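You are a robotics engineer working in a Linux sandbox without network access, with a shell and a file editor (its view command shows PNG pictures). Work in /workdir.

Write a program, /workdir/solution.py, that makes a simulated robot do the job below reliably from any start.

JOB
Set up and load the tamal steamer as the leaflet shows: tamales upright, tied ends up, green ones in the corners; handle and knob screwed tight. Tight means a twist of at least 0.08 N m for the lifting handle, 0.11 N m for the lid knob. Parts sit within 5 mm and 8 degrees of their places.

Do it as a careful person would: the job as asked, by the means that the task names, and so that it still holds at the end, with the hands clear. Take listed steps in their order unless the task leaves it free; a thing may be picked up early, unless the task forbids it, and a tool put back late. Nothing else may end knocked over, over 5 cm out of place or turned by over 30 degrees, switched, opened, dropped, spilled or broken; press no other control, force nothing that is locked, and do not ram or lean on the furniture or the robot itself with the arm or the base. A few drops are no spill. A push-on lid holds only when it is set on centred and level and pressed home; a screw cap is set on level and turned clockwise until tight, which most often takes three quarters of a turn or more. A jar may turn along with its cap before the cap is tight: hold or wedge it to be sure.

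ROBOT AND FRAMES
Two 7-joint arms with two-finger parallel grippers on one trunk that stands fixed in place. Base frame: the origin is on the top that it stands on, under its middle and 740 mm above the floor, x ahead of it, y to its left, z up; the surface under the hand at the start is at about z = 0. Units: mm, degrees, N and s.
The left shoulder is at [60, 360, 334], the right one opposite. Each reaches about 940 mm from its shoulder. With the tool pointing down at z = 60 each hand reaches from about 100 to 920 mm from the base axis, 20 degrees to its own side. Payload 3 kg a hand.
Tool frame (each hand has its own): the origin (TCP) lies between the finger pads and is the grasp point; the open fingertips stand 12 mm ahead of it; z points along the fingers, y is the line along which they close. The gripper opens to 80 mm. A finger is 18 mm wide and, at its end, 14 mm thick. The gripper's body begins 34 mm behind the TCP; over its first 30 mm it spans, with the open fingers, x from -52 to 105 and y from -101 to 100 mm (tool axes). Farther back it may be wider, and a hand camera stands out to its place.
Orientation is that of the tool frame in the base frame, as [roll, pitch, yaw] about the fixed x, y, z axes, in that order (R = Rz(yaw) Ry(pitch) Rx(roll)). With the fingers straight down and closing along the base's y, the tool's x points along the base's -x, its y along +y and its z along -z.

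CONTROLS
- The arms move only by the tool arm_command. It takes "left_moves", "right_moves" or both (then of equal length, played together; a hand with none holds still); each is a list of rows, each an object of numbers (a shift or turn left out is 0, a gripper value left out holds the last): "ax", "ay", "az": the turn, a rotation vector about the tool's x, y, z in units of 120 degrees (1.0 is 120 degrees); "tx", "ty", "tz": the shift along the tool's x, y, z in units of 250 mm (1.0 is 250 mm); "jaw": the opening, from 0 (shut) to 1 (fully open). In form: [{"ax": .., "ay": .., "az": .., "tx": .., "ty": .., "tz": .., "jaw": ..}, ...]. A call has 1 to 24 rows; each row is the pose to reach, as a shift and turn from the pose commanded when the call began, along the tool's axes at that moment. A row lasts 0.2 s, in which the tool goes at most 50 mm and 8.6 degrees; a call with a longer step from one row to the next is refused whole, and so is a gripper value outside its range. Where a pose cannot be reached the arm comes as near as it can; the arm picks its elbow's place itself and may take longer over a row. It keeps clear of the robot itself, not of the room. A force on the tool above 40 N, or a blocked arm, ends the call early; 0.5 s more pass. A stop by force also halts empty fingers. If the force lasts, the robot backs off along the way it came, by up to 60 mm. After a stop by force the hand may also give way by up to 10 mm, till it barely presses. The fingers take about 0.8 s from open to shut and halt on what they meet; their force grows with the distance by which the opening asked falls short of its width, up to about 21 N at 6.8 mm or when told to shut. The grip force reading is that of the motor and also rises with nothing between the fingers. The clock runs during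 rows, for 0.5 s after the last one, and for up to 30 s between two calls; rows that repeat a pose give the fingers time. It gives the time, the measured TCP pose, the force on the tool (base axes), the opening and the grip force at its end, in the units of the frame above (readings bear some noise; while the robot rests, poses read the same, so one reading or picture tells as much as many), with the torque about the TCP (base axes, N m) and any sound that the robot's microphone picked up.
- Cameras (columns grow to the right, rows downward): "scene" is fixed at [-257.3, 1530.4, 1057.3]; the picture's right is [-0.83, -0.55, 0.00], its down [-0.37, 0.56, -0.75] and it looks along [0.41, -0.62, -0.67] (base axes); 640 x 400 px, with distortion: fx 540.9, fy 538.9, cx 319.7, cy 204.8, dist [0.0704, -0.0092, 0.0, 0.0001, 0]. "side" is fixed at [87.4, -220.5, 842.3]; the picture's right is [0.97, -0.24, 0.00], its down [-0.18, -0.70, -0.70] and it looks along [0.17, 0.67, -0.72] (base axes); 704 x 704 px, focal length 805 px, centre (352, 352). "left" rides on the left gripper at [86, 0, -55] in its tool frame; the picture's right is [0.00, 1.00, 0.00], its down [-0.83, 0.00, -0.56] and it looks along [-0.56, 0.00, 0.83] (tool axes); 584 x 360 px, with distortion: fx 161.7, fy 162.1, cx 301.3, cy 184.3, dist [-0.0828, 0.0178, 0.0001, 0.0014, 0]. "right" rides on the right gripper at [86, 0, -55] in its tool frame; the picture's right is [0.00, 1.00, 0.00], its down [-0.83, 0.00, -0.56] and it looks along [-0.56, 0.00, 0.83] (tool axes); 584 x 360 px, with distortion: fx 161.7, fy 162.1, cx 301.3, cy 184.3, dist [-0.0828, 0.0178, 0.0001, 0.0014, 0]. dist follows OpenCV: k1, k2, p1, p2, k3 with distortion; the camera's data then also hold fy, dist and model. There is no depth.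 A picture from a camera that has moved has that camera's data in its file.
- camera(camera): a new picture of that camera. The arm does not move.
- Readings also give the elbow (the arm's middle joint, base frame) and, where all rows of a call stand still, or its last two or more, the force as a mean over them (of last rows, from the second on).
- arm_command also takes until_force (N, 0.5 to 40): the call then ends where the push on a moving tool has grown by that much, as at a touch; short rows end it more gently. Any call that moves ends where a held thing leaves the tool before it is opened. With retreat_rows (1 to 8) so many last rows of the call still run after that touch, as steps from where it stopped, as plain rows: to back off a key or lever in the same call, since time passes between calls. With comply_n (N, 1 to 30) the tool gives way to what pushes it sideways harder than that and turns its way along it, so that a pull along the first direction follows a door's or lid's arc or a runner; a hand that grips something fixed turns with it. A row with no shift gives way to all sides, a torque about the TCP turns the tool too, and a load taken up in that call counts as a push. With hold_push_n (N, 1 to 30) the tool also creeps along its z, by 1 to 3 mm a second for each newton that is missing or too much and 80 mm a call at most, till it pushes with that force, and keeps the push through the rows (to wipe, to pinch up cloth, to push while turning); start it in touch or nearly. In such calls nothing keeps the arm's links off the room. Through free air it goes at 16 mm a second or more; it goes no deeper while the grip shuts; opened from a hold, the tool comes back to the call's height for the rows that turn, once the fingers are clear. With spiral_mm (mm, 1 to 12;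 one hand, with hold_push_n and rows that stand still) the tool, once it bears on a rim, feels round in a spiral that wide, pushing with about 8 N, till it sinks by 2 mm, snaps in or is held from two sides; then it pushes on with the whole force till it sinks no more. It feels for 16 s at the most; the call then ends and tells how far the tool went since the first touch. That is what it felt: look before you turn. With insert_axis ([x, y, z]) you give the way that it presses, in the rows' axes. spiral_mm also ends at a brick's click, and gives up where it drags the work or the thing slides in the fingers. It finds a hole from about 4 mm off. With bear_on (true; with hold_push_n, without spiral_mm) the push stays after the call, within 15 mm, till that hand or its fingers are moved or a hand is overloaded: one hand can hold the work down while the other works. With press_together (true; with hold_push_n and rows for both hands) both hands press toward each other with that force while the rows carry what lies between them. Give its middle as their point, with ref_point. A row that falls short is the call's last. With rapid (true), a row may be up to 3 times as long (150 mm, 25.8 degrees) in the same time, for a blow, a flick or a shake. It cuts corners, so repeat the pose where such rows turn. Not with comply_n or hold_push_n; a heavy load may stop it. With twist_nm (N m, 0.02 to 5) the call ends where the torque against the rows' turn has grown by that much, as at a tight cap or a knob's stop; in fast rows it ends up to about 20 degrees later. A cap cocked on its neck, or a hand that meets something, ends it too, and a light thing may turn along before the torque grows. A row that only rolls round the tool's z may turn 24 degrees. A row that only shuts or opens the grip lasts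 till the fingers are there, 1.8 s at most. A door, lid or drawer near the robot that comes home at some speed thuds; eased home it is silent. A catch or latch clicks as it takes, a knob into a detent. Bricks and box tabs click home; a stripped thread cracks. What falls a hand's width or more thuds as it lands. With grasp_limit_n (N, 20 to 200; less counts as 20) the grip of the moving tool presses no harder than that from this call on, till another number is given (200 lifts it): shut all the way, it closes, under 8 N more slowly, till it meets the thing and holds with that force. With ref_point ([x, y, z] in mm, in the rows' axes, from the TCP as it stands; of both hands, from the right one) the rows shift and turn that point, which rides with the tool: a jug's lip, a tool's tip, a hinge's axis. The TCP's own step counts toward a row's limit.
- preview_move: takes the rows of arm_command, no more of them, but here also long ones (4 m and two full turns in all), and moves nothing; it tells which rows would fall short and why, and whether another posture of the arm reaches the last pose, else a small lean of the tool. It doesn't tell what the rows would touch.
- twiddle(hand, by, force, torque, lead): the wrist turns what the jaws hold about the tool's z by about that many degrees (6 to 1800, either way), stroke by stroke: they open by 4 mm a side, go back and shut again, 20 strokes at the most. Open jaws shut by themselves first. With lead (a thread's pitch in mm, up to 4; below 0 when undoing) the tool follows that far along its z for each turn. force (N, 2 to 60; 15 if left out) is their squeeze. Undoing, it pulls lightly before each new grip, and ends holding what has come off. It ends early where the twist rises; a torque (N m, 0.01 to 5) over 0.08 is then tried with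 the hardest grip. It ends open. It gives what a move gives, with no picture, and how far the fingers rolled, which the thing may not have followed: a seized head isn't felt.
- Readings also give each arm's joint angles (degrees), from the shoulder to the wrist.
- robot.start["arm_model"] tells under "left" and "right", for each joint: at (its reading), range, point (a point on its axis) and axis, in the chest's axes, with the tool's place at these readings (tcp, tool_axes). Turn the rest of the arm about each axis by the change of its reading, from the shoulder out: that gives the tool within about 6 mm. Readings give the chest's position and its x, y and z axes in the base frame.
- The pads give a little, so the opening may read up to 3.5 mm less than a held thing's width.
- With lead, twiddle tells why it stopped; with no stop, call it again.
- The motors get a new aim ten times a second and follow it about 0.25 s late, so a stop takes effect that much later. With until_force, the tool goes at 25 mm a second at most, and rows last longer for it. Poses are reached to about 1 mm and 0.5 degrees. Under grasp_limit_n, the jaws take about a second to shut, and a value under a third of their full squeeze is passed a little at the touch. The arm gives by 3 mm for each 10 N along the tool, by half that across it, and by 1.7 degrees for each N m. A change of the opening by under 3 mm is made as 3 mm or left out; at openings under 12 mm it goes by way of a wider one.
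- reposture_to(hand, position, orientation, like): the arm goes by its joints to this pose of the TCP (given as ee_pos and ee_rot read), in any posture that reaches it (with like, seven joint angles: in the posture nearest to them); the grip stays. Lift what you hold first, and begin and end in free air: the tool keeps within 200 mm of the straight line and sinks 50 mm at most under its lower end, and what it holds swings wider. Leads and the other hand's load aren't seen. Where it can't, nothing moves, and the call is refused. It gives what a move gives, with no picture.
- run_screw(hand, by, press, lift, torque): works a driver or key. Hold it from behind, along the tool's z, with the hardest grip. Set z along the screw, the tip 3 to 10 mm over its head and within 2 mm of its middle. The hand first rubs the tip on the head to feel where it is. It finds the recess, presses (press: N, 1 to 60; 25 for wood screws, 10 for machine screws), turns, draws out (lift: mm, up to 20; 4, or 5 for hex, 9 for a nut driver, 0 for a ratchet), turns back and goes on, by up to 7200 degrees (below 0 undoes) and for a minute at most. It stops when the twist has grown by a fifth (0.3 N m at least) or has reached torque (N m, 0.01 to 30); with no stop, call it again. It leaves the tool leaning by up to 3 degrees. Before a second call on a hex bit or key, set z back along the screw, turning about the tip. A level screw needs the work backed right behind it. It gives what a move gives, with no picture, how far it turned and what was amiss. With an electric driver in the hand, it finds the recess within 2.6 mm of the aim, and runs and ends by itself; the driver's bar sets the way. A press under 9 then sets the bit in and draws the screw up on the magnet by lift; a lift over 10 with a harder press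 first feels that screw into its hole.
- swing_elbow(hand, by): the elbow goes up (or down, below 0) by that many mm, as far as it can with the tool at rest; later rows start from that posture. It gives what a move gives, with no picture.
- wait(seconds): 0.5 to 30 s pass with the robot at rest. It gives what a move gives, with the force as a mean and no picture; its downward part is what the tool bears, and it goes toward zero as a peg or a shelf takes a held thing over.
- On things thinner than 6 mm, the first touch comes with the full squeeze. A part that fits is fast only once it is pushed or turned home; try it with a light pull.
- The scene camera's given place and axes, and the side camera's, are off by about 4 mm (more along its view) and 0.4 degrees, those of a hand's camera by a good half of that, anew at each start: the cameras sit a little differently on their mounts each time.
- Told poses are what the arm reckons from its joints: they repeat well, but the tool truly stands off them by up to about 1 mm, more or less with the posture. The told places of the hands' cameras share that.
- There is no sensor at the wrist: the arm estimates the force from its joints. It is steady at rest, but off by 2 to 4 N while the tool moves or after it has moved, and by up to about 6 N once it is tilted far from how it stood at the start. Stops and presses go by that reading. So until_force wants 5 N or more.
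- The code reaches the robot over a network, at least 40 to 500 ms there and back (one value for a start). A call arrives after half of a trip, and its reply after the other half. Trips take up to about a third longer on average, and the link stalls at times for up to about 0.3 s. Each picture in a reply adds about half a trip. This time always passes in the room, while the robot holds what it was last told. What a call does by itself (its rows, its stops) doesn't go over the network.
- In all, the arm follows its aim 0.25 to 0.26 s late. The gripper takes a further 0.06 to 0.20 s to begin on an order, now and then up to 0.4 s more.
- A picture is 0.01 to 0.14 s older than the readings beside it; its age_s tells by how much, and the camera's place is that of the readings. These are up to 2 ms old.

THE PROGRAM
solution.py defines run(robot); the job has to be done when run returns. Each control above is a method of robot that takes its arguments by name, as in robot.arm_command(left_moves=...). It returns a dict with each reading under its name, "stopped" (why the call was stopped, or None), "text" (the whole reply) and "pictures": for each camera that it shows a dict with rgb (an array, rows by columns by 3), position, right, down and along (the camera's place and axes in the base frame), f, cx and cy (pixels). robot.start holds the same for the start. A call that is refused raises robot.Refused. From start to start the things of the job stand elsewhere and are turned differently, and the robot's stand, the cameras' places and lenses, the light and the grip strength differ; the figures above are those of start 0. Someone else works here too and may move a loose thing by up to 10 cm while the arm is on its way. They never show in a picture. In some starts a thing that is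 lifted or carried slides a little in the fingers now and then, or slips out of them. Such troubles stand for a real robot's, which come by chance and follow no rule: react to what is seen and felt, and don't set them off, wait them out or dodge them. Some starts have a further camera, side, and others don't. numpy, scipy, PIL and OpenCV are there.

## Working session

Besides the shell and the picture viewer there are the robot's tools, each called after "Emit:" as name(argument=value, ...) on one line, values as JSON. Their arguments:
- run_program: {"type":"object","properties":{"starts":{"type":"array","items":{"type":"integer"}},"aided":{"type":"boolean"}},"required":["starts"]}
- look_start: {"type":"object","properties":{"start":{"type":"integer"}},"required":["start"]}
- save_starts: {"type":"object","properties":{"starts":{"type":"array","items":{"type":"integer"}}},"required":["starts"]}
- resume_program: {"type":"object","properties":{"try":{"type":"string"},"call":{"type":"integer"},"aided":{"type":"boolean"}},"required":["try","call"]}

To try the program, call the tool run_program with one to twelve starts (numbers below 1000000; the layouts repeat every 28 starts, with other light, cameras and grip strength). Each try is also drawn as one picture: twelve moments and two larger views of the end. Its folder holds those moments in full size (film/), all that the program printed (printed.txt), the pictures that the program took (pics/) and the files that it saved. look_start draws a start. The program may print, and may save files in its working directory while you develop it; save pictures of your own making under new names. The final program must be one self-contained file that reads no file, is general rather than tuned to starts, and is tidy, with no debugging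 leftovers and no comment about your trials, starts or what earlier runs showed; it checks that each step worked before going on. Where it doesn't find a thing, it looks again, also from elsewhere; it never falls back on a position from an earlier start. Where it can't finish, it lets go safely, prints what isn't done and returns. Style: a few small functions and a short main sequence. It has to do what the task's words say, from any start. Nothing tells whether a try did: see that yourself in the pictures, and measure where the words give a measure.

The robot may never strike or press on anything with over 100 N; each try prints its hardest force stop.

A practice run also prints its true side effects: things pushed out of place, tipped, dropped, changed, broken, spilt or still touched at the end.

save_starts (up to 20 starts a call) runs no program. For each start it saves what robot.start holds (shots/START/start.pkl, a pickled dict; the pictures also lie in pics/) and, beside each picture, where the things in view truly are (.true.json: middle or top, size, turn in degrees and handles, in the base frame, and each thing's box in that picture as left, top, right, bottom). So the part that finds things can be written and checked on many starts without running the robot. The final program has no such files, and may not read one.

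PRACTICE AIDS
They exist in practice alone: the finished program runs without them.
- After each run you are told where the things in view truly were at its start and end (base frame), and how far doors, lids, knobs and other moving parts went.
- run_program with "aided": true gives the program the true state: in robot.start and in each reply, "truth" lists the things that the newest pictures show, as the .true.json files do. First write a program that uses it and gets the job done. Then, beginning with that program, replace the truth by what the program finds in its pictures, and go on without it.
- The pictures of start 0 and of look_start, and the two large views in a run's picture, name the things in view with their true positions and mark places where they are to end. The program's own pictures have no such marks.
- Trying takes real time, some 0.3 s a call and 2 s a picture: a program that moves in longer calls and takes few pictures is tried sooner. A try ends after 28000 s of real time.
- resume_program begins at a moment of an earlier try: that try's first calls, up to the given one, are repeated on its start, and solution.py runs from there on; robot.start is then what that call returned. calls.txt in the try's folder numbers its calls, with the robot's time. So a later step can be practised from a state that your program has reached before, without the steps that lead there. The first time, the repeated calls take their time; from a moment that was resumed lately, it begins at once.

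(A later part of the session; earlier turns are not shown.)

```bash
cd /workdir && cat src/job.py
```

```text
# Finding, fetching and fitting

VANTAGES = [((330, 800, 400), -90), ((400, 300, 360), 0), ((290, 680, 340), 0), ((520, 220, 360), 0), ((430, 560, 400), 0),
            ((420, 880, 400), 0)]
HAND = np.vstack([box((-32, 32), (-101, 101), (-100, -34), 12), box((-52, -32), (-20, 20), (-90, -38), 12),
                  box((69, 116), (-21, 21), (-86, -43), 12)])
AROUND = [(0, 0), (1.5, 0), (-1.5, 0), (0, 1.5), (0, -1.5)]


def seek(arm, finder, level, first):
    for camera, yaw in VANTAGES[first:] + VANTAGES[:first]:
        pose = finder(arm.look_down(camera, yaw), at(camera, level), 330)
        if pose is not None:
            return pose
    raise Trouble("it is nowhere to be seen")


def close_in(arm, finder, pose, hover):
    """Looks from the hovering pose until the thing stays where it was last seen."""
    for _ in range(4):
        arm.travel(*hover(pose))
        last, pose = pose, finder(arm.look(), pose, 110)
        note("close", pose)
        if pose is None:
            raise Trouble("it was lost from sight")
        if apart(last, pose) < 5:
            return pose
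    raise Trouble("it does not stay still")


def take(arm, pos, width, yaw, lean=0.0):
    arm.travel(pos + 22 * UP, yaw, lean, jaw=width + 20)
    arm.grip(pos, width)


def seat(arm, pos, yaw, clear, slack, shifts=((0, 0),), lean=0.0, step=3):
    """Lowers what is held from `clear` above pos; where it catches, it tries again a little aside."""
    for along, across in shifts:
        aim = pos + along * heading(yaw) + across * heading(yaw + 90)
        arm.travel(aim + clear * UP, yaw, lean)
        arm.lower(aim, step, force=6)
        if arm.goal[2] < pos[2] + slack:
            return
        arm.rise(pos[2] + clear)
    raise Trouble("it does not go into its place")


def inspect(arm, site):
    """Looks down on the pot and notes where it stands now."""
    view = arm.look_down(at(site.pot, 270 if site.lid is None else 330) + [0, 15, 0], 90)
    arm.straighten_elbow()
    pot = find_pot(view, site.pot, 110)
    note("pot", pot)
    site.pot = site.pot if pot is None else pot
    return view


def twist_felt(arm, **options):
    """The mean torque about the tool while it turns clockwise by small steps."""
    readings = []
    for _ in range(6):
        arm.send([{"az": 2 / 120}, {"az": 4 / 120}], **options)
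        readings.append(arm.read("torque")[2])
    return np.mean(readings)


def stroke(arm, centre, yaw, width, feel):
    """Grips, turns clockwise under a light press and lets go. With feel, it gives the torque that stopped the turn."""
    arm.travel(centre, yaw, jaw=width + 10, above=centre[2])
    if abs(arm.jaws(0) - width) > 3.5:
        raise Trouble("the grip missed")
    stopped = arm.send([{"az": 15 * k / 120} for k in range(1, 16)], hold_push_n=12, twist_nm=0.25 if feel else 0.4)
    torque = twist_felt(arm, hold_push_n=12) if feel and stopped else 0.0
    arm.send([{"tz": -3.5 / 250}])
    arm.release()
    torque -= twist_felt(arm) if feel and stopped else 0.0
    arm.adopt(yaw - 140)
    note("stroke", stopped, torque, arm.goal, arm.yaw)
    arm.move(centre, yaw, 0)
    return torque


def park(helper):
    helper.travel(np.array([420.0, -360.0, 380.0]), above=380)


def recover(arm):
    """Puts what is still held back where it was taken from, lets go and rises."""
    if arm.taken_at:
        pos, yaw, lean = arm.taken_at
        arm.travel(pos + 60 * UP, yaw, lean, above=235)
        arm.lower(pos + UP)
    arm.release()
    arm.rise(235)


# Rack, handle and dividers

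def calibrate(arm, site):
    """Measures the table's colour and the camera's true place on the hand, with the rack's holes as a pattern."""
    rack = close_in(arm, rack_pose, seek(arm, rack_pose, RACK_TOP, 0), lambda pose: (at(pose, 105), -90, 0, 80))
    views = []
    for pose in [(at(rack, 105), -90), (at(rack, 105), 90), (at(rack, 105), 0), overhead(at(rack, 215), 0)]:
        arm.travel(*pose, above=105)
        views.append(arm.look())
    sightings = [find_rack(view, rack, 30) for view in views]
    mount, miss = solve_mount(views, sightings) if all(sightings) else (None, np.inf)
    note("mount", mount, miss)
    if miss > 0.25:
        raise Trouble("the pictures of the rack do not agree")
    arm.mount, arm.table = mount, table_colour(views[-1])
    site.pot = seek(arm, find_pot, 0, 2)


def place_rack(arm, site):
    rack = close_in(arm, rack_pose, seek(arm, rack_pose, RACK_TOP, 0), lambda pose: (at(pose, 100), 0, 0, 40))
    take(arm, at(rack, 55), 5.2, 0)
    site.bare = rack
    seat(arm, at(site.pot, 66), 0, 80, 4, step=5)
    arm.release(16)


def rack_seated(view, site):
    site.rack = rack_pose(view, at(site.pot, RACK_SEAT), 12)
    note("rack", site.rack)
    return site.rack is not None and apart(site.rack, site.pot) < 4


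def start_handle(arm, site):
    handle = close_in(arm, find_handle, seek(arm, find_handle, 0, 0), lambda pose: (at(pose, 115), 90, 0, 50))
    take(arm, at(handle, 68), 23.3, 90)
    seat(arm, at(site.rack, 109), bearing(site.rack) + 90, 18, 7, AROUND, step=2)
    stroke(arm, arm.goal, arm.yaw, 23.3, False)


def handle_started(view, site):
    head = view.values(black(view), placed(circle(8, 118), site.pot)).mean()
    note("head", head)
    return rack_seated(view, site) and head > 0.5


def tighten_handle(arm, site):
    """The handle is tight when it drags the rack round although that is pressed onto the pot's floor."""
    centre, yaw = at(site.rack, 112), bearing(site.rack) + 90
    arm.travel(centre, yaw, jaw=40)
    for _ in range(8):
        stroke(arm, centre, yaw, 23.3, False)
        rack = rack_pose(arm.look(), site.rack, 12)
        note("rack", rack)
        if rack is not None:
            site.rack, turned = rack, abs(wrap(rack[3] - site.rack[3], 0, 180))
            if turned > 25:
                site.tight.add("handle")
                return


def place_divider(arm, site, silver, side):
    if site.stand is None:
        site.stand = close_in(arm, find_stand, seek(arm, find_stand, 0, 0), lambda pose: overhead(at(pose, 250), 0))
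    plate = np.r_[placed(np.array([0, 17 * side - 68 * silver, 60.0]), site.stand), site.stand[3]]
    plate = find_top_edge(arm.look_down(at(plate, 200), plate[3]), plate, silver)
    note("plate", plate)
    if plate is None:
        raise Trouble("the divider is not in its stand")
    take(arm, at(plate, 66) + 36 * heading(plate[3]), 2.6, plate[3])
    place = divider_place(site, silver, side)
    seat(arm, at(place, 84.5) + 36 * heading(place[3]), place[3], 70, 3, AROUND)
    arm.release(7)


def divider_place(site, silver, side):
    yaw = site.pot[3] + 90 * silver
    return np.r_[at(site.pot, 78.4) + side * 23.5 * heading(yaw + 90), yaw]


def divider_seated(view, site, silver, side):
    """Its top edge shows as a bright or red line where it belongs."""
    feature = view.g if silver else view.r - view.g
    grid = box((-70, 70), (-6, 6), (0, 0), 1.01).reshape(13, -1, 3)
    strip = view.values(feature, placed(grid, divider_place(site, silver, side)))
    ridge = strip[4:9].max(0) - np.minimum(strip[0], strip[-1])
    shares = [np.mean(half > 0.04) for half in np.array_split(ridge, 2)]
    note("ridge", np.array(shares), np.percentile(ridge, (20, 50, 80)), np.argmax(strip.mean(1)) - 6)
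    return min(shares) > 0.5


# Tamales

def tuft(pose):
    return at(pose, pose[2] + 17) + 41 * heading(pose[3])


def way_to_grip(pose):
    """The tool's yaw and lean for a lying tamal: over its tuft, or over its body where the tuft points at the robot."""
    flipped = abs(wrap(pose[3] - bearing(pose))) > 100
    yaw = wrap(pose[3] + 180 * flipped, bearing(pose))
    leans = range(0 if flipped else 30, 46, 5)
    roomy = (lean for lean in leans if np.linalg.norm(tuft(pose) - 213 * tool_axes(yaw, lean)[:, 2] - SHOULDER) > 330)
    return yaw, next(roomy, 45)


def clearance(pot, pose):
    """How near the hand comes to the pot and its grips when it takes that tamal."""
    points = tuft(pose) + HAND @ tool_axes(*way_to_grip(pose)).T
    posts = [(pot[:3], 95, 98), (pot[:3] + 98 * heading(pot[3]), 34, 85), (pot[:3] - 98 * heading(pot[3]), 34, 85)]
    return min(np.hypot(np.maximum(apart(points.T, c) - r, 0), np.maximum(points[:, 2] - top, 0)).min() for c, r, top in posts)


def pinch(arm, pos, yaw, lean):
    """Takes a tamal by its tuft, no harder than it needs."""
    arm.travel(pos + 22 * UP, yaw, lean, jaw=38)
    arm.lower(pos)
    for ask in (18.2, 17.0, 15.5, 13.5):
        width = arm.jaws(ask)
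        note("pinch", ask, width, arm.read("grip_force"))
        if arm.read("grip_force") > 5.5 and width > ask + 0.5:
            arm.taken_at = (arm.goal, arm.yaw, arm.lean)
            return
        arm.jaws(36)
    raise Trouble("the grip missed")


def rake(arm, site, pose):
    """The other hand draws a lying tamal away from the pot."""
    helper, yaw = site.helper, wrap(pose[3] - 90, -90, 180)
    start = at(pose, pose[2] + 18) + np.clip(275 - pose[0], -5, 55) * heading(yaw + 90) - 33 * heading(yaw)
    arm.look_down(*VANTAGES[0])
    try:
        helper.travel(start + 100 * UP, yaw, 20, jaw=30, above=300)
        helper.lower(start)
        helper.move(helper.goal + 60 * heading(yaw), step=5, until_force=10)
        helper.move(helper.goal - 4 * heading(yaw))
    finally:
        park(helper)


def stand_up(arm, site, pose):
    """Carries a lying tamal low over the table to the bare spot, and stands it there or lays it out for a better grip."""
    yaw, lean = way_to_grip(pose)
    flipped = abs(wrap(yaw - pose[3])) > 90
    pinch(arm, tuft(pose), yaw, lean)
    arm.move(at(arm.goal, 68), step=15)
    arm.move(at(site.spot, 68), site.spot[3] + 180 * flipped)
    if flipped:
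        arm.move(at(site.spot, 18), step=8)
    else:
        arm.move(at(site.spot, 112), lean=lean - 90)
        arm.move(at(site.spot, 89.5), step=5)
    arm.release(20)
    arm.rise(140)


def next_tamal(view, near, half, colour, site):
    """An upright tamal outside the pot or else the lying one farthest to the right, and whether it is upright."""
    lying = [pose for pose in find_all(view, tamal(colour, False), near, half) if apart(pose, site.pot) > 100]
    upright = [pose for pose in find_all(view, tamal(colour, True), at(near, 0), half)
               if apart(pose, site.pot) > 110 and all(apart(pose, other) > 45 for other in lying)]
    note("tamales", len(lying), *upright)
    if site.spot is None and lying:
        x, y, _, yaw = np.median(lying, 0)
        site.spot = np.array([x + (125 - (170 - y) * heading(yaw)[1]) / heading(yaw)[0], 170, 0, yaw - 90])
        note("spot", site.spot)
    return (upright[0], True) if upright else (min(lying, key=lambda pose: pose[1]), False) if lying else None


def upright_tamal(arm, site, colour):
    """Gives the pose of a tamal of that colour that stands on its base, and stands one up if need be."""
    for _ in range(5):
        pose, upright = seek(arm, partial(next_tamal, colour=colour, site=site), BOARD, 1)
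        if not upright and clearance(site.pot, pose) < 8:
            rake(arm, site, pose)
            continue
        if not upright:
            stand_up(arm, site, close_in(arm, partial(find_lying, colour=colour), pose,
                                         lambda p: (tuft(p) + 60 * UP, *way_to_grip(p), 60)))
            pose = site.spot
        arm.travel(at(pose, 140), wrap(pose[3], -60, 180), 30, jaw=60, above=140 if not upright else 210)
        found = find_upright(arm.look(), pose, 40, colour)
        note("standing", found)
        if found is not None:
            return np.r_[found[:3], arm.yaw]
    raise Trouble("no tamal could be stood up")


def load_tamal(arm, site, colour, cell, axis):
    pose = upright_tamal(arm, site, colour)
    pinch(arm, at(pose, pose[2] + 90), pose[3], 30)
    place = placed(np.array([*cell, RACK_SEAT + 91.5]), site.pot)
    yaw = wrap(site.pot[3] + axis, bearing(place), 180)
    arm.move(at(arm.goal, 150), step=15)
    arm.move(at(site.pot, 150) + (at(pose, 0) - at(site.pot, 0)) * min(1, 190 / apart(pose, site.pot)))
    arm.travel(at(place, 228), yaw, 30, above=228)
    seat(arm, place, yaw, 112, 4, [(0, 0), (2, 0), (-2, 0)], 30, step=5)
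    arm.release(10)


def tamal_loaded(view, site, colour, cell, axis):
    top = placed(circle(6, RACK_SEAT + 96) + [*cell, 0], site.pot)
    note("tuft", view.values(colour(view), top).mean())
    return view.values(colour(view), top).mean() > 0.5


# Lid and knob

def place_lid(arm, site):
    lid = close_in(arm, find_lid, seek(arm, find_lid, 0, 0), lambda pose: (at(pose, 125), 0, 0, 60))
    take(arm, at(lid, 71.5), 5.2, 0)
    seat(arm, at(site.pot, 160), 0, 50, 4, AROUND)
    arm.release(16)
    site.lid = at(site.pot, LID_SEAT)


def lid_seated(view, site):
    site.lid = find_lid(view, at(site.pot, LID_SEAT), 30)
    note("lid", site.lid)
    return site.lid is not None and apart(site.lid, site.pot) < 4


def start_knob(arm, site):
    knob = seek(arm, find_knob, 0, 2)
    if apart(knob, SHOULDER) < 300:
        knob = close_in(arm, find_knob, knob, lambda pose: (at(pose, 85), bearing(pose) + 20, 25, 70))
        take(arm, at(knob, 24), 32.5, arm.yaw, 25)
        seat(arm, at(site.bare, 24), arm.yaw, 25, 3, lean=25)
        arm.release(16)
        knob = at(site.bare, 0)
    knob = close_in(arm, find_knob, knob, lambda pose: (at(pose, 75), 90, 0, 70))
    take(arm, at(knob, 24), 32.5, 90)
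    seat(arm, at(site.lid, 171), bearing(site.lid) + 90, 20, 8, AROUND, step=2)
    stroke(arm, arm.goal, arm.yaw, 32.5, False)


def knob_started(view, site):
    site.knob = find_knob(view, at(site.pot, LID_SEAT + 59), 20)
    note("knob", site.knob)
    return site.knob is not None and apart(site.knob, site.pot) < 5


def tighten_knob(arm, site):
    centre, yaw = at(site.knob, 173.5), bearing(site.knob) + 90
    arm.travel(centre, yaw, jaw=50)
    if any(stroke(arm, centre, yaw, 32.5, True) > 0.16 for _ in range(8)):
        site.tight.add("knob")


# The sequence

def step(name, act, check, **details):
    return name, partial(act, **details), partial(check, **details)


STEPS = [step("finding the pot", calibrate, lambda view, site: True),
         step("the rack", place_rack, rack_seated),
         step("the lifting handle", start_handle, handle_started),
         step("tightening the handle", tighten_handle, lambda view, site: handle_started(view, site) and "handle" in site.tight),
         *[step(f"a {name} divider", place_divider, divider_seated, silver=name == "silver", side=side)
           for name in ("silver", "red") for side in (-1, 1)],
         *[step("a green tamal", load_tamal, tamal_loaded, colour=green, cell=(x, y), axis=0) for y in (45.5, -45.5) for x in (-45.5, 45.5)],
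         *[step("a corn tamal", load_tamal, tamal_loaded, colour=corn, cell=48 * heading(axis)[:2], axis=axis) for axis in (180, 90, -90, 0)],
         step("the lid", place_lid, lid_seated),
         step("the knob", start_knob, knob_started),
         step("tightening the knob", tighten_knob, lambda view, site: knob_started(view, site) and "knob" in site.tight)]


def attempt(arm, site, name, act, check):
    """Does a step and looks whether it worked, up to four times."""
    for _ in range(4):
        try:
            try:
                act(arm, site)
            except Trouble as trouble:
                print(f"Trouble with {name}: {trouble}.")
                recover(arm)
            if site.pot is not None and check(inspect(arm, site), site):
                return True
        except Trouble as trouble:
            print(f"Trouble after {name}: {trouble}.")
    return False


def run(robot):
    arm = Arm(robot, "left")
    site = SimpleNamespace(helper=Arm(robot, "right"), pot=None, stand=None, spot=None, lid=None, tight=set())
    park(site.helper)
    for number, details in enumerate(STEPS):
        if not attempt(arm, site, *details):
            print("Not done:", ", ".join(name for name, *_ in STEPS[number:]))
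            return
    print("The steamer is set up and loaded.")
```

```bash
cd /workdir && cat src/dev.py build.py tv.sh lg.py; cat lay.py kin.py c1.py; ls; ls runs | tail -20; ls shots | head -50
```

```text
# ---- development hook ----
import pickle, traceback
_LOG = []
_T = open("trace.txt", "w")
_ARM = []


def note(*items):
    def f(x):
        if isinstance(x, (np.ndarray, float, np.floating)):
            return str(np.round(x, 2).tolist())
        return str(x)[:110]
    print("   #", *map(f, items), file=_T, flush=True)


_look, _send, _attempt, _run = Arm.look, Arm.send, attempt, run


def _dev_look(self):
    r = self.robot.camera(camera=self.side)
    c = r["pictures"][self.side]
    ok, jpg = cv2.imencode(".png", np.asarray(c["rgb"]))
    _LOG.append(dict(tag=traceback.extract_stack()[-2].name, step=_ARM[-1] if _ARM else "", pic={k: v for k, v in c.items() if k != "rgb"}, png=jpg, truth=r.get("truth"),
                     pos=self.read("ee_pos"), rot=self.read("ee_rot"), width=self.read("gripper_width"), mount=self.mount, table=self.table))
    print("   look", len(_LOG) - 1, file=_T, flush=True)
    return View(c, self.measured(), self.read("gripper_width"), self.mount, self.table)


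def _dev_send(self, rows, **options):
    try:
        return _send(self, rows, **options)
    finally:
        r = self.reply
        extra = [l[:110] for l in r["text"].split("\n") if l.strip() and not l.startswith(("left", "right", "chest", "clock"))]
        names = "<".join([f.name for f in traceback.extract_stack()[-2:-7:-1] if f.name not in ("move", "attempt", "run", "rise")][:2])
        j = lambda v: ",".join(map(str, v))
        print(f"{r['clock']:.0f} {self.side[0]} {names} n{len(rows)}", j(self.read("ee_pos")), f"y{wrap(self.read('ee_rot')[2]+180):.0f} l{-self.read('ee_rot')[1]:.0f}", "F", j(self.read("force")), "T", self.read("torque")[2],
              "w", self.read("gripper_width"), self.read("grip_force"), "q", j([round(q) for q in self.read("joint angles")]), *extra, file=_T, flush=True)


def attempt(arm, site, name, act, check):
    _ARM.append(name)
    print("==", name, {k: getattr(v, "__name__", v) for k, v in act.keywords.items()}, file=_T, flush=True)
    return _attempt(arm, site, name, act, check)


_print = print


def print(*a, **k):
    _print(*a, **k)
    if "file" not in k:
        _print("!!", *a, file=_T, flush=True)
        pickle.dump(_LOG, open("log.pkl", "wb"))


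def run(robot):
    try:
        _run(robot)
    finally:
        pickle.dump(_LOG, open("log.pkl", "wb"))


Arm.look, Arm.send = _dev_look, _dev_send
import sys,re
parts=[open(f'/workdir/src/{n}.py').read().strip('\n') for n in ('arm','see','job')]
text='\n\n\n'.join(parts)+'\n'
if sys.argv[1:2]==['final']:
    text=''.join(l for l in text.splitlines(True) if not l.strip().startswith('note('))
else:
    text+=open('/workdir/src/dev.py').read()+'\n'+'\n'.join(sys.argv[1:])+'\n'
open('/workdir/solution.py','w').write(text)
compile(text,'solution.py','exec');print(len(text.splitlines()),'lines')
#!/bin/bash
# tv.sh RUN_START from to  : compact trace view
f=$(ls -d /workdir/runs/$(printf %03d ${1%_*})_start${1#*_})/trace.txt
sed -n "/${2:-==}/,/${3:-ZZZ}/p" $f | grep -v "twist_felt" | sed 's/the commanded pose.*//; s/(left hand)//; s/the force on the tool changed by as much as was asked/touch/' | if [ -z "$Q" ]; then sed 's/ q [-0-9,]*//' | grep -v "travel<"; else cat; fi | cut -c1-190
import pickle,glob,numpy as np,cv2,sys
exec(open('/workdir/src/arm.py').read());exec(open('/workdir/src/see.py').read())
note=print
exec(open('/workdir/src/job.py').read())
from mont import mont
np.set_printoptions(suppress=True,precision=2,linewidth=200)
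def log(run,s=None):
    d=glob.glob(f'/workdir/runs/{int(run):03d}_start{"*" if s is None else s}')[0];return pickle.load(open(d+'/log.pkl','rb'))
def V(e):
    p=dict(e['pic']);p['rgb']=cv2.imdecode(e['png'],1)
    return View(p,(np.array(e['pos'],float),turn('xyz',e['rot'])),e['width'],e['mount'],e['table'])
def img(v,scale=1.5): return cv2.resize(np.ascontiguousarray(v.picture['rgb'][:,:,::-1]),None,fx=scale,fy=scale,interpolation=cv2.INTER_CUBIC)
def tr(e,n): return sorted([t for t in e['truth'] if n in t['name']],key=lambda t:t['centre'][1])
def rect(v,c,half,pitch):
    ch=[v.plan(np.float32(np.asarray(v.picture['rgb'])[:,:,k]),np.array(c,float),half,pitch)[0] for k in (2,1,0)]
    return np.uint8(np.clip(np.dstack(ch),0,255))
def draw(v,solids,pose,scale=3,pad=25,crop=True):
    im=img(v,scale);p,n=outline(v,solids,pose);px=v.project(placed(p,pose))
    for q in px[::2]: cv2.circle(im,tuple(np.int32(np.round((q+.5)*scale-.5))),1,(0,255,255),-1)
    if crop and len(px):
        lo=np.maximum(px.min(0)-pad,0)*scale;hi=(px.max(0)+pad)*scale
        im=im[int(lo[1]):int(hi[1]),int(lo[0]):int(hi[0])]
    return im
if __name__=='__main__':
    run,s=sys.argv[1].split('_');L=log(run,s);ks=[int(k) for k in sys.argv[2:]]
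    mont([img(V(L[k]),1.5 if len(ks)<3 else 1) for k in ks],'v/a.png',1 if len(ks)<3 else 2)
import json,glob,numpy as np
def layout(s):
    L={}
    for f in glob.glob(f'/workdir/shots/{s}/pics/*.true.json'):
        d=json.load(open(f));d=d if isinstance(d,list) else d.get('things',d)
        for t in d: L[(t['name'],tuple(t['centre']))]=t
    return list(L.values())
def named(L,n): return sorted([t for t in L if n in t['name']],key=lambda t:t['centre'][1])
import numpy as np,pickle
from scipy.spatial.transform import Rotation as Rot
from scipy.optimize import least_squares
S=pickle.load(open('/workdir/shots/0/start.pkl','rb'))
def fk(q,h='left',all=False):
    m=S['arm_model'][h];R=np.eye(3);t=np.zeros(3);pts=[];axs=[]
    for k in range(7):
        p=np.array(m['point'][k]);a=np.array(m['axis'][k])
        pts.append(R@p+t+[0,0,334]);axs.append(R@a)
        Q=Rot.from_rotvec(a/np.linalg.norm(a)*np.radians(q[k]-m['at'][k])).as_matrix()
        t=t+R@(p-Q@p);R=R@Q
    P=R@np.array(m['tcp'])+t+[0,0,334];O=R@np.array(m['tool_axes']).T
    return (P,O,np.array(pts),np.array(axs)) if all else (P,O)
def ik(p,R,q0,h='left',w=0.02):
    rg=np.array(S['arm_model'][h]['range']);q0=np.clip(q0,rg[:,0]+1,rg[:,1]-1)
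    def f(q):
        P,O=fk(q,h)
        return np.r_[P-p,Rot.from_matrix(O@R.T).as_rotvec()*300,(q-q0)*w]
    r=least_squares(f,q0,bounds=(rg[:,0],rg[:,1]))
    return r.x,np.linalg.norm(r.fun[:6])
from vt import *
from lay import *
HAND=np.vstack([box((-32,32),(-101,101),(-100,-34),12),box((-52,-32),(-20,20),(-90,-38),12),box((69,116),(-21,21),(-86,-43),12)])
def clearance(pot,pos,yaw,lean):
    P=pos+HAND@tool_axes(yaw,lean).T
    posts=[(pot[:2],95,98),((pot[:3]+98*heading(pot[3]))[:2],34,85),((pot[:3]-98*heading(pot[3]))[:2],34,85),(SHOULDER[:2],90,400)]
    return [np.hypot(np.maximum(np.linalg.norm(P[:,:2]-c,axis=1)-r,0),np.maximum(P[:,2]-t,0)).min() for c,r,t in posts]
def reach(pos,yaw,lean): return np.linalg.norm(pos-213*tool_axes(yaw,lean)[:,2]-SHOULDER)
for s in range(28):
    L=layout(s);p=named(L,'pot')[0];pot=np.r_[p['centre'][:2],0,p['yaw']+90];o=[]
    for n,lean in (('banana',30),('corn',40)):
        T=named(L,n)
        for k,t in enumerate(T):
            w=t['yaw']+90;g=at(np.array(t['centre'])+41*heading(w),31)
            c=min(clearance(pot,g,w,lean));r=reach(g,w,lean)
            if c<10 or r<320:
                best=[]
                for dy in (-30,-45,-60):
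                    f=g+27*heading(w+90);tcp=at(f-47*heading(w+dy+90),34)
                    best.append('%d/%d'%(min(clearance(pot,tcp,w+dy,lean)),reach(tcp,w+dy,lean)))
                o.append('%s%d/%d w%d c%d r%d %s'%(n[0],k+1,len(T),w,c,r,best))
    print(s,' | '.join(o))
build.py
c1.py
c2.py
dump.py
explib.py
geo.py
kin.py
lay.py
lf.py
lg.py
mont.py
mounts.pkl
pics
runs
s1.py
s2.py
s3.py
s4.py
s5.py
s6.py
s7.py
s8.py
s9.py
shots
solution.py
src
start0
t0.py
t1.py
t2.py
t3.py
t4.py
t5.py
t6.py
t7.py
t8.py
t9.py
tv.sh
v
vt.py
x1.py
018_start14
018_start3
019_start0
020_start0
022_start0
022_start12
022_start16
022_start19
022_start22
022_start30
022_start6
022_start9
023_start0
024_start0
024_start3
025_start0
025_start6
026_start0
026_start3
026_start6
0
1
10
11
12
13
14
15
16
17
18
19
2
20
21
22
23
24
25
26
27
28
29
3
30
31
32
33
34
35
36
37
38
39
4
5
6
7
8
9
```

View /workdir/start0/pics/000_scene.png

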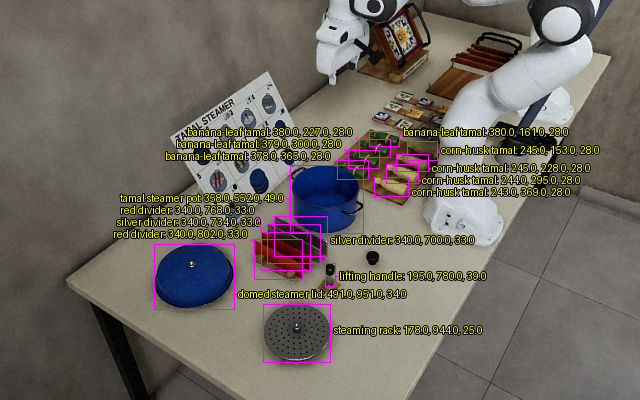

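```bash
cd /workdir && ls runs/026_start0 runs/026_start0/film; ./tv.sh 26_0 "== a green" | head -90
```

```text
runs/026_start0:
calls.txt
film
film.png
log.pkl
pics
printed.txt
solution.py
trace.txt

runs/026_start0/film:
00_0s.png
01_26s.png
02_66s.png
03_92s.png
04_120s.png
05_153s.png
06_217s.png
07_276s.png
08_342s.png
09_423s.png
10_590s.png
11_670s.png
== a green tamal {'colour': 'green', 'cell': (-45.5, 45.5), 'axis': 0}
   look 29
   # tamales 4
   # spot [505.75, 170.0, 0.0, -89.35]
   look 30
   # close [380.93, 162.18, 13.59, 4.33]
339 l lower<pinch n5 422.2,165.0,30.8 y4 l30 F -0.1,2.2,0.4 T 0.02 w 38.1 0.0
341 l jaws<pinch n1 422.1,165.0,30.7 y4 l30 F 0.1,2.3,0.8 T 0.02 w 20.4 8.2
   # pinch 18.2 20.4 8.2
342 l stand_up<upright_tamal n3 422.0,164.9,68.2 y4 l30 F 2.0,-1.1,-0.6 T -0.1 w 20.4 7.5
346 l stand_up<upright_tamal n13 505.5,169.5,68.0 y-90 l30 F 0.9,0.8,0.6 T -0.01 w 20.4 7.3
350 l stand_up<upright_tamal n12 506.1,168.8,111.7 y-89 l-60 F 0.4,1.6,0.8 T -0.42 w 20.4 7.0
351 l stand_up<upright_tamal n5 505.7,170.3,91.0 y-89 l-60 F -0.4,2.2,7.1 T -0.38 w 20.4 7.5
353 l jaws<release n1 505.8,170.4,91.0 y-89 l-60 F 0.4,1.5,0.2 T -0.4 w 40.5 0.1
354 l stand_up<upright_tamal n2 505.8,169.6,139.1 y-89 l-60 F -0.2,2.7,1.5 T -0.28 w 40.5 0.2
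   look 31
   # standing [498.0, 139.92, 0.0, 51.79]
364 l lower<pinch n5 497.9,139.8,90.2 y-90 l30 F 0.0,-0.4,2.1 T -0.06 w 38.4 0.1
365 l jaws<pinch n1 497.8,139.8,90.3 y-90 l30 F 0.0,-0.3,2.1 T -0.06 w 20.7 7.1
   # pinch 18.2 20.7 7.1
366 l load_tamal n4 497.7,139.9,150.1 y-90 l30 F 0.3,-0.5,-0.5 T -0.03 w 20.7 7.1
369 l load_tamal n7 418.6,371.8,150.5 y-89 l30 F 2.1,0.7,0.1 T -0.06 w 20.7 7.1
379 l lower<seat n23 322.8,605.8,116.6 y-11 l30 F 1.9,1.0,0.8 T -0.11 w 20.7 7.7
380 l jaws<release n1 322.8,605.8,116.7 y-11 l30 F 2.0,1.1,1.4 T -0.11 w 30.6 0.1
   look 32
   # pot [358.32, 552.61, 0.0, -11.1]
   # tuft 0.9599999785423279
== a green tamal {'colour': 'green', 'cell': (45.5, 45.5), 'axis': 0}
   look 33
   # tamales 3
   look 34
   # close [383.7, 243.23, 13.94, 15.82]
401 l lower<pinch n5 422.9,254.0,31.7 y16 l30 F 1.3,0.7,1.0 T -0.09 w 38.1 0.0
403 l jaws<pinch n1 423.4,254.4,31.6 y16 l30 F 0.8,-0.7,1.4 T -0.28 w 20.4 6.6
   # pinch 18.2 20.4 6.6
404 l stand_up<upright_tamal n3 423.0,254.5,68.2 y16 l30 F 1.0,2.4,-0.1 T -0.05 w 20.4 6.8
408 l stand_up<upright_tamal n15 506.0,169.9,68.0 y-89 l30 F 0.6,0.2,-0.9 T -0.16 w 20.4 7.0
412 l stand_up<upright_tamal n12 505.4,169.0,111.9 y-90 l-60 F 1.0,3.1,-1.0 T -0.45 w 20.4 7.4
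414 l stand_up<upright_tamal n5 506.0,169.8,91.7 y-89 l-60 F -0.9,2.6,9.4 T -0.25 w 20.4 6.5
415 l jaws<release n1 506.5,170.1,91.5 y-89 l-60 F -0.1,1.9,1.6 T -0.28 w 40.5 0.0
416 l stand_up<upright_tamal n2 505.5,169.7,139.7 y-89 l-60 F 0.6,1.7,-0.2 T -0.28 w 40.5 0.1
   look 35
   # standing [497.03, 139.79, 0.0, 49.16]
426 l lower<pinch n5 497.2,140.3,90.3 y-89 l30 F 0.6,0.6,1.5 T 0.08 w 38.4 0.1
428 l jaws<pinch n1 497.1,140.2,90.1 y-89 l30 F 0.5,0.6,1.6 T 0.08 w 20.4 7.5
   # pinch 18.2 20.4 7.5
429 l load_tamal n4 496.9,139.9,149.7 y-89 l30 F -0.9,0.0,0.4 T -0.02 w 20.4 7.3
432 l load_tamal n7 418.2,372.2,150.0 y-89 l30 F 0.3,0.1,1.0 T -0.01 w 20.4 7.2
443 l lower<seat n23 411.9,588.2,116.0 y-11 l30 F 1.5,1.2,1.0 T -0.12 w 20.4 6.5
444 l jaws<release n1 411.9,588.2,115.8 y-11 l30 F 1.7,1.4,1.6 T -0.11 w 30.6 0.1
   look 36
   # pot [357.78, 551.77, 0.0, -11.11]
   # tuft 1.0
== a green tamal {'colour': 'green', 'cell': (-45.5, -45.5), 'axis': 0}
   look 37
   # tamales 2
   look 38
   # close [379.55, 300.7, 14.0, 2.62]
461 l lower<pinch n5 420.6,302.8,31.0 y3 l30 F 1.0,1.2,0.3 T -0.26 w 38.1 0.1
463 l jaws<pinch n1 420.6,302.8,31.2 y3 l30 F 1.0,1.2,0.2 T -0.26 w 20.4 7.6
   # pinch 18.2 20.4 7.6
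464 l stand_up<upright_tamal n3 420.4,302.6,67.9 y3 l30 F 1.8,1.7,-0.8 T -0.17 w 20.4 7.6
468 l stand_up<upright_tamal n13 505.8,169.4,68.6 y-89 l30 F 0.2,2.0,-1.2 T -0.06 w 20.4 7.4
471 l stand_up<upright_tamal n12 505.6,169.9,112.8 y-89 l-60 F 0.4,2.6,0.1 T -0.3 w 20.4 7.2
472 l stand_up<upright_tamal n5 505.8,170.0,89.9 y-89 l-60 F 2.9,2.6,0.6 T -0.53 w 20.4 7.6
474 l jaws<release n1 505.8,170.1,89.9 y-89 l-60 F 2.9,2.6,-0.9 T -0.52 w 40.5 0.1
475 l stand_up<upright_tamal n2 505.5,170.0,140.1 y-89 l-60 F 1.7,1.5,0.1 T -0.46 w 40.5 0.0
   look 39
   # standing [501.04, 182.12, 0.0, 0.16]
482 l lower<pinch n5 500.7,181.8,89.8 y-89 l30 F 2.7,-1.3,1.9 T 0.06 w 38.4 0.0
483 l jaws<pinch n1 500.8,181.9,90.0 y-89 l30 F 2.7,-1.4,2.0 T 0.07 w 18.4 0.1
   # pinch 18.2 18.4 0.1
484 l jaws<pinch n1 500.8,181.9,89.9 y-89 l30 F 2.8,-1.5,2.0 T 0.07 w 36.4 0.1
485 l jaws<pinch n1 500.7,181.9,89.9 y-89 l30 F 2.7,-1.4,2.1 T 0.06 w 17.3 0.0
   # pinch 17.0 17.3 0.0
486 l jaws<pinch n1 500.7,181.9,89.8 y-89 l30 F 2.8,-1.5,2.1 T 0.07 w 36.4 0.1
488 l jaws<pinch n1 500.7,181.9,89.8 y-89 l30 F 2.8,-1.4,2.0 T 0.08 w 15.3 0.1
   # pinch 15.5 15.3 0.1
489 l jaws<pinch n1 500.7,181.9,89.7 y-89 l30 F 2.7,-1.4,2.1 T 0.07 w 36.4 0.1
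490 l jaws<pinch n1 500.7,181.8,89.7 y-89 l30 F 2.6,-1.5,1.9 T 0.06 w 13.3 0.2
   # pinch 13.5 13.3 0.2
491 l jaws<pinch n1 500.7,181.9,89.6 y-89 l30 F 2.7,-1.4,2.0 T 0.07 w 36.4 0.0
!! Trouble with a green tamal: the grip missed.
492 l jaws<release n1 500.6,181.8,89.6 y-89 l30 F 2.8,-1.5,2.1 T 0.07 w 46.2 0.0
494 l recover n4 501.3,182.5,234.4 y-89 l30 F 1.0,1.6,-0.1 T -0.04 w 46.2 0.0
   look 40
   # pot [358.07, 552.28, 0.0, -11.09]
   # tuft 0.0
   look 41
   # tamales 2
```

```bash
cd /workdir && ./tv.sh 26_3 "== a green" | head -50
```

```text
== a green tamal {'colour': 'green', 'cell': (-45.5, 45.5), 'axis': 0}
   look 29
   # tamales 4
   # spot [528.46, 170.0, 0.0, -91.59]
   look 30
   # close [402.14, 164.52, 14.0, 2.39]
294 l lower<pinch n5 443.1,166.1,30.8 y3 l30 F 0.5,0.4,1.3 T -0.07 w 37.6 0.0
296 l jaws<pinch n1 443.1,166.1,30.9 y3 l30 F 0.7,0.5,1.5 T -0.08 w 19.4 11.2
   # pinch 18.2 19.4 11.2
297 l stand_up<upright_tamal n3 443.4,166.7,68.2 y3 l30 F -0.4,-0.3,-2.1 T -0.21 w 19.4 11.0
300 l stand_up<upright_tamal n13 528.4,169.9,67.6 y-92 l30 F -0.8,1.0,0.0 T -0.06 w 19.4 10.9
303 l stand_up<upright_tamal n12 528.5,170.1,113.4 y-92 l-60 F -2.8,-2.5,1.5 T -0.18 w 19.4 10.8
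305 l stand_up<upright_tamal n5 527.9,170.3,89.8 y-92 l-60 F 0.2,-0.9,0.4 T -0.07 w 19.4 10.7
306 l jaws<release n1 528.3,169.9,89.5 y-91 l-60 F -1.2,-1.8,0.8 T -0.03 w 39.4 0.0
307 l stand_up<upright_tamal n2 528.1,170.2,140.2 y-92 l-60 F -0.1,-1.9,-0.5 T -0.11 w 39.4 0.0
   look 31
   # standing [528.8, 167.28, 0.0, 54.36]
313 l lower<pinch n5 529.3,166.9,89.9 y-92 l30 F -1.2,0.6,0.1 T -0.06 w 38.4 0.1
314 l jaws<pinch n1 529.3,166.9,89.8 y-92 l30 F -1.0,0.5,0.2 T -0.06 w 19.4 10.2
   # pinch 18.2 19.4 10.2
316 l load_tamal n4 528.6,168.0,149.8 y-92 l30 F -0.2,0.5,-1.4 T -0.12 w 19.4 11.0
318 l load_tamal n6 433.3,380.7,149.7 y-92 l30 F -1.5,-0.6,-0.9 T -0.05 w 19.4 10.7
328 l lower<seat n23 308.7,596.9,116.2 y2 l30 F 0.2,-0.5,0.1 T -0.3 w 19.4 10.5
329 l jaws<release n1 308.6,596.8,115.8 y2 l30 F -0.1,0.1,0.3 T -0.28 w 29.4 0.1
   look 32
   # pot [355.33, 553.44, 0.0, 2.33]
   # tuft 1.0
== a green tamal {'colour': 'green', 'cell': (45.5, 45.5), 'axis': 0}
   look 33
   # tamales 3
   look 34
   # close [404.51, 230.18, 14.0, -2.74]
344 l lower<pinch n5 446.1,228.1,31.3 y-3 l30 F 0.4,-0.3,-0.1 T -0.08 w 38.0 0.0
346 l jaws<pinch n1 445.8,228.1,31.2 y-3 l30 F -0.2,-0.4,0.2 T -0.02 w 19.6 12.1
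   # pinch 18.2 19.6 12.1
347 l stand_up<upright_tamal n3 445.5,228.0,68.7 y-3 l30 F 0.0,0.1,-2.5 T -0.18 w 19.6 11.1
350 l stand_up<upright_tamal n12 528.0,169.4,67.6 y-92 l30 F -0.4,1.3,-0.5 T -0.13 w 19.6 10.8
353 l stand_up<upright_tamal n12 528.2,170.1,112.0 y-92 l-60 F -1.7,-1.7,-1.0 T -0.1 w 19.5 10.8
354 l stand_up<upright_tamal n5 528.7,170.3,90.6 y-92 l-60 F -0.3,-1.2,1.9 T -0.1 w 19.6 11.4
355 l jaws<release n1 528.8,170.0,89.6 y-91 l-60 F -0.5,-1.4,0.1 T -0.1 w 39.6 0.0
356 l stand_up<upright_tamal n2 528.5,170.1,139.5 y-91 l-60 F -1.4,-1.4,0.1 T -0.1 w 39.6 0.0
   look 35
   # standing [531.2, 168.21, 0.0, 28.57]
364 l lower<pinch n5 531.6,167.1,89.5 y-92 l30 F -0.8,1.6,1.7 T 0.0 w 37.6 0.0
366 l jaws<pinch n1 531.6,167.1,89.6 y-92 l30 F -1.0,1.6,2.0 T -0.01 w 19.6 8.8
   # pinch 18.2 19.6 8.8
367 l load_tamal n4 531.8,168.4,150.4 y-91 l30 F -1.0,1.8,-3.4 T -0.04 w 19.6 9.0
369 l load_tamal n6 434.2,380.9,150.0 y-91 l30 F 0.2,1.4,0.9 T -0.13 w 19.6 8.9
379 l lower<seat n23 399.7,600.6,116.1 y2 l30 F -0.1,0.1,-0.1 T 0.05 w 19.6 7.9
380 l jaws<release n1 399.7,600.5,116.2 y2 l30 F 0.0,0.0,0.6 T 0.05 w 29.6 0.0
```

```bash
cd /workdir && ls runs; grep -il "tamal\|tuft\|pinch" runs/*/solution.py | head -30; grep -h "pinch 1" runs/026_start3/trace.txt runs/025*/trace.txt
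```

```text
003_start0
004_start0
004_start9
005_start9
006_start9
007_start9
008_start9
009_start9
010_start9
011_start9
012_start9
013_start0
014_start0
015_start0
015_start3
016_start11
016_start14
016_start3
016_start5
017_start11
017_start14
017_start3
018_start11
018_start14
018_start3
019_start0
020_start0
022_start0
022_start12
022_start16
022_start19
022_start22
022_start30
022_start6
022_start9
023_start0
024_start0
024_start3
025_start0
025_start6
026_start0
026_start3
026_start6
runs/004_start0/solution.py
runs/004_start9/solution.py
runs/005_start9/solution.py
runs/006_start9/solution.py
runs/007_start9/solution.py
runs/008_start9/solution.py
runs/009_start9/solution.py
runs/010_start9/solution.py
runs/011_start9/solution.py
runs/012_start9/solution.py
runs/013_start0/solution.py
runs/014_start0/solution.py
runs/015_start0/solution.py
runs/015_start3/solution.py
runs/016_start11/solution.py
runs/016_start14/solution.py
runs/016_start3/solution.py
runs/016_start5/solution.py
runs/017_start11/solution.py
runs/017_start14/solution.py
runs/017_start3/solution.py
runs/018_start11/solution.py
runs/018_start14/solution.py
runs/018_start3/solution.py
runs/019_start0/solution.py
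runs/020_start0/solution.py
runs/022_start0/solution.py
runs/022_start12/solution.py
runs/022_start16/solution.py
runs/022_start19/solution.py
   # pinch 18.2 19.4 11.2
   # pinch 18.2 19.4 10.2
   # pinch 18.2 19.6 12.1
   # pinch 18.2 19.6 8.8
   # pinch 18.2 19.4 7.4
   # pinch 18.2 19.1 7.5
   # pinch 18.2 19.2 7.5
   # pinch 18.2 19.2 7.2
   # pinch 18.2 21.9 23.0
   # pinch 18.2 21.6 23.2
   # pinch 18.2 21.8 23.0
   # pinch 18.2 21.6 22.8
   # pinch 18.2 21.9 23.0
   # pinch 18.2 21.7 22.8
   # pinch 18.3 20.4 7.0
   # pinch 17.3 20.4 9.4
```

```bash
cd /workdir && for r in runs/00[4-9]* runs/01[0-8]*; do echo "== $r: $(wc -l < $r/printed.txt) lines"; grep -i "brok\|crack\|spoil\|sound" $r/printed.txt | cut -c1-200 | head -3; done; ls runs/012_start9; tail -30 runs/012_start9/printed.txt | cut -c1-200
```

```text
== runs/004_start0: 8 lines
== runs/004_start9: 59 lines
== runs/005_start9: 21 lines
== runs/006_start9: 46 lines
== runs/007_start9: 90 lines
== runs/008_start9: 44 lines
== runs/009_start9: 79 lines
== runs/010_start9: 58 lines
== runs/011_start9: 28 lines
== runs/012_start9: 25 lines
== runs/013_start0: 36 lines
== runs/014_start0: 26 lines
== runs/015_start0: 10 lines
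== runs/015_start3: 10 lines
== runs/016_start11: 4 lines
== runs/016_start14: 4 lines
== runs/016_start3: 4 lines
== runs/016_start5: 4 lines
== runs/017_start11: 6 lines
== runs/017_start14: 6 lines
== runs/017_start3: 6 lines
== runs/018_start11: 10 lines
== runs/018_start14: 10 lines
== runs/018_start3: 10 lines
calls.txt
film
film.png
pics
printed.txt
solution.py
at t 310.6 cmd [318.  171.9  30. ] pos [317.8, 172.5, 30.4] [-180.0, -20.1, 174.2] F [-1.7, -1.1, 0.0] T [-0.07, -0.27, 0.12] w 51.8 0.0 [43.5, 40.7, 17.6, 109.5, 10.1, 40.6, 55.5]
shut t 312.3 cmd [318.  171.9  30. ] pos [318.0, 172.1, 30.9] [180.0, -20.0, 174.2] F [-0.7, -1.7, 2.3] T [-0.03, 0.0, 0.04] w 27.8 22.1 
lift t 313.3 cmd [318.  171.9 100. ] pos [318.0, 171.3, 99.5] [180.0, -20.0, 174.2] F [-0.7, 0.8, -1.3] T [0.03, -0.05, 0.12] w 27.8 22.4 
   TOP [327.0, 171.0, 97.0] -96.0 90 [83.0, 112.0]
up t 318.4 cmd [430. 260. 170.] pos [430.2, 260.0, 169.9] [179.6, 70.0, 179.7] F [-1.3, 0.6, -1.7] T [-0.12, -0.24, -0.29] w 26.6 24.6 [19.2, 73.4, 71.1, 100.4, -138.0, 103.8, 118.8]
   TOP [433.0, 260.0, 179.0] -90.0 0 [130.0, 228.0]
left t 324.3 cmd [430. 260. 300.] pos [428.7, 260.1, 300.4] [179.8, -0.1, -0.2] F [-0.8, 1.9, -0.3] T [-0.08, -0.08, 0.13] w 44.2 0.1 [8.1, -27.5, 6.8, 151.1, 4.0, 56.1, -168.2]
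   TOP [433.0, 260.0, 179.0] -90.0 0 [130.0, 228.0]
[433. 260. 179.]
at t 327.7 cmd [433. 260. 222.] pos [431.2, 260.6, 223.0] [-180.0, -0.2, -0.1] F [-0.9, 0.4, 1.3] T [0.13, -0.11, 0.23] w 44.2 0.0 
shut t 329.8 cmd [433. 260. 222.] pos [431.0, 260.1, 223.0] [179.8, -0.2, -0.1] F [-0.4, -2.0, 0.9] T [0.03, -0.01, 0.27] w 12.8 27.6 
[-0.2, 2.8, -1.9]
   TOP [432.0, 260.0, 179.0] -90.0 0 [130.0, 228.0]
rel t 329.8 cmd [433. 260. 222.] pos [431.0, 260.1, 223.0] [179.8, -0.2, -0.1] F [-0.4, -2.0, 0.9] T [0.03, -0.01, 0.27] w 12.8 27.6 
   TOP [432.0, 261.0, 179.0] -90.0 0 [130.0, 228.0]
   TOP [432.0, 261.0, 179.0] -90.0 0 [130.0, 228.0]
over t 336.5 cmd [415. 530. 240.] pos [413.7, 530.8, 239.7] [179.6, 0.1, 88.1] F [0.4, -1.4, -0.4] T [0.23, -0.16, 0.12] w 12.2 27.6 
   TOP [414.0, 532.0, 196.0] -2.0 1 [147.0, 245.0]
   TOP [413.0, 529.0, 142.0] -2.0 1 [92.0, 191.0]
[413.36599202 527.38774561]
   TOP [413.0, 528.0, 141.0] -2.0 1 [92.0, 190.0]
in t 342.8 cmd [413.7 525.8 117. ] pos [413.2, 526.1, 117.0] [179.6, 0.1, 87.9] F [-0.3, 0.3, 0.1] T [0.15, -0.16, 0.2] w 12.2 27.5 
   TOP [413.0, 527.0, 73.0] -2.0 1 [24.0, 122.0]
   TOP [413.0, 527.0, 73.0] -2.0 0 [24.0, 122.0]
   TOP [413.0, 527.0, 73.0] -2.0 0 [24.0, 122.0]
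```

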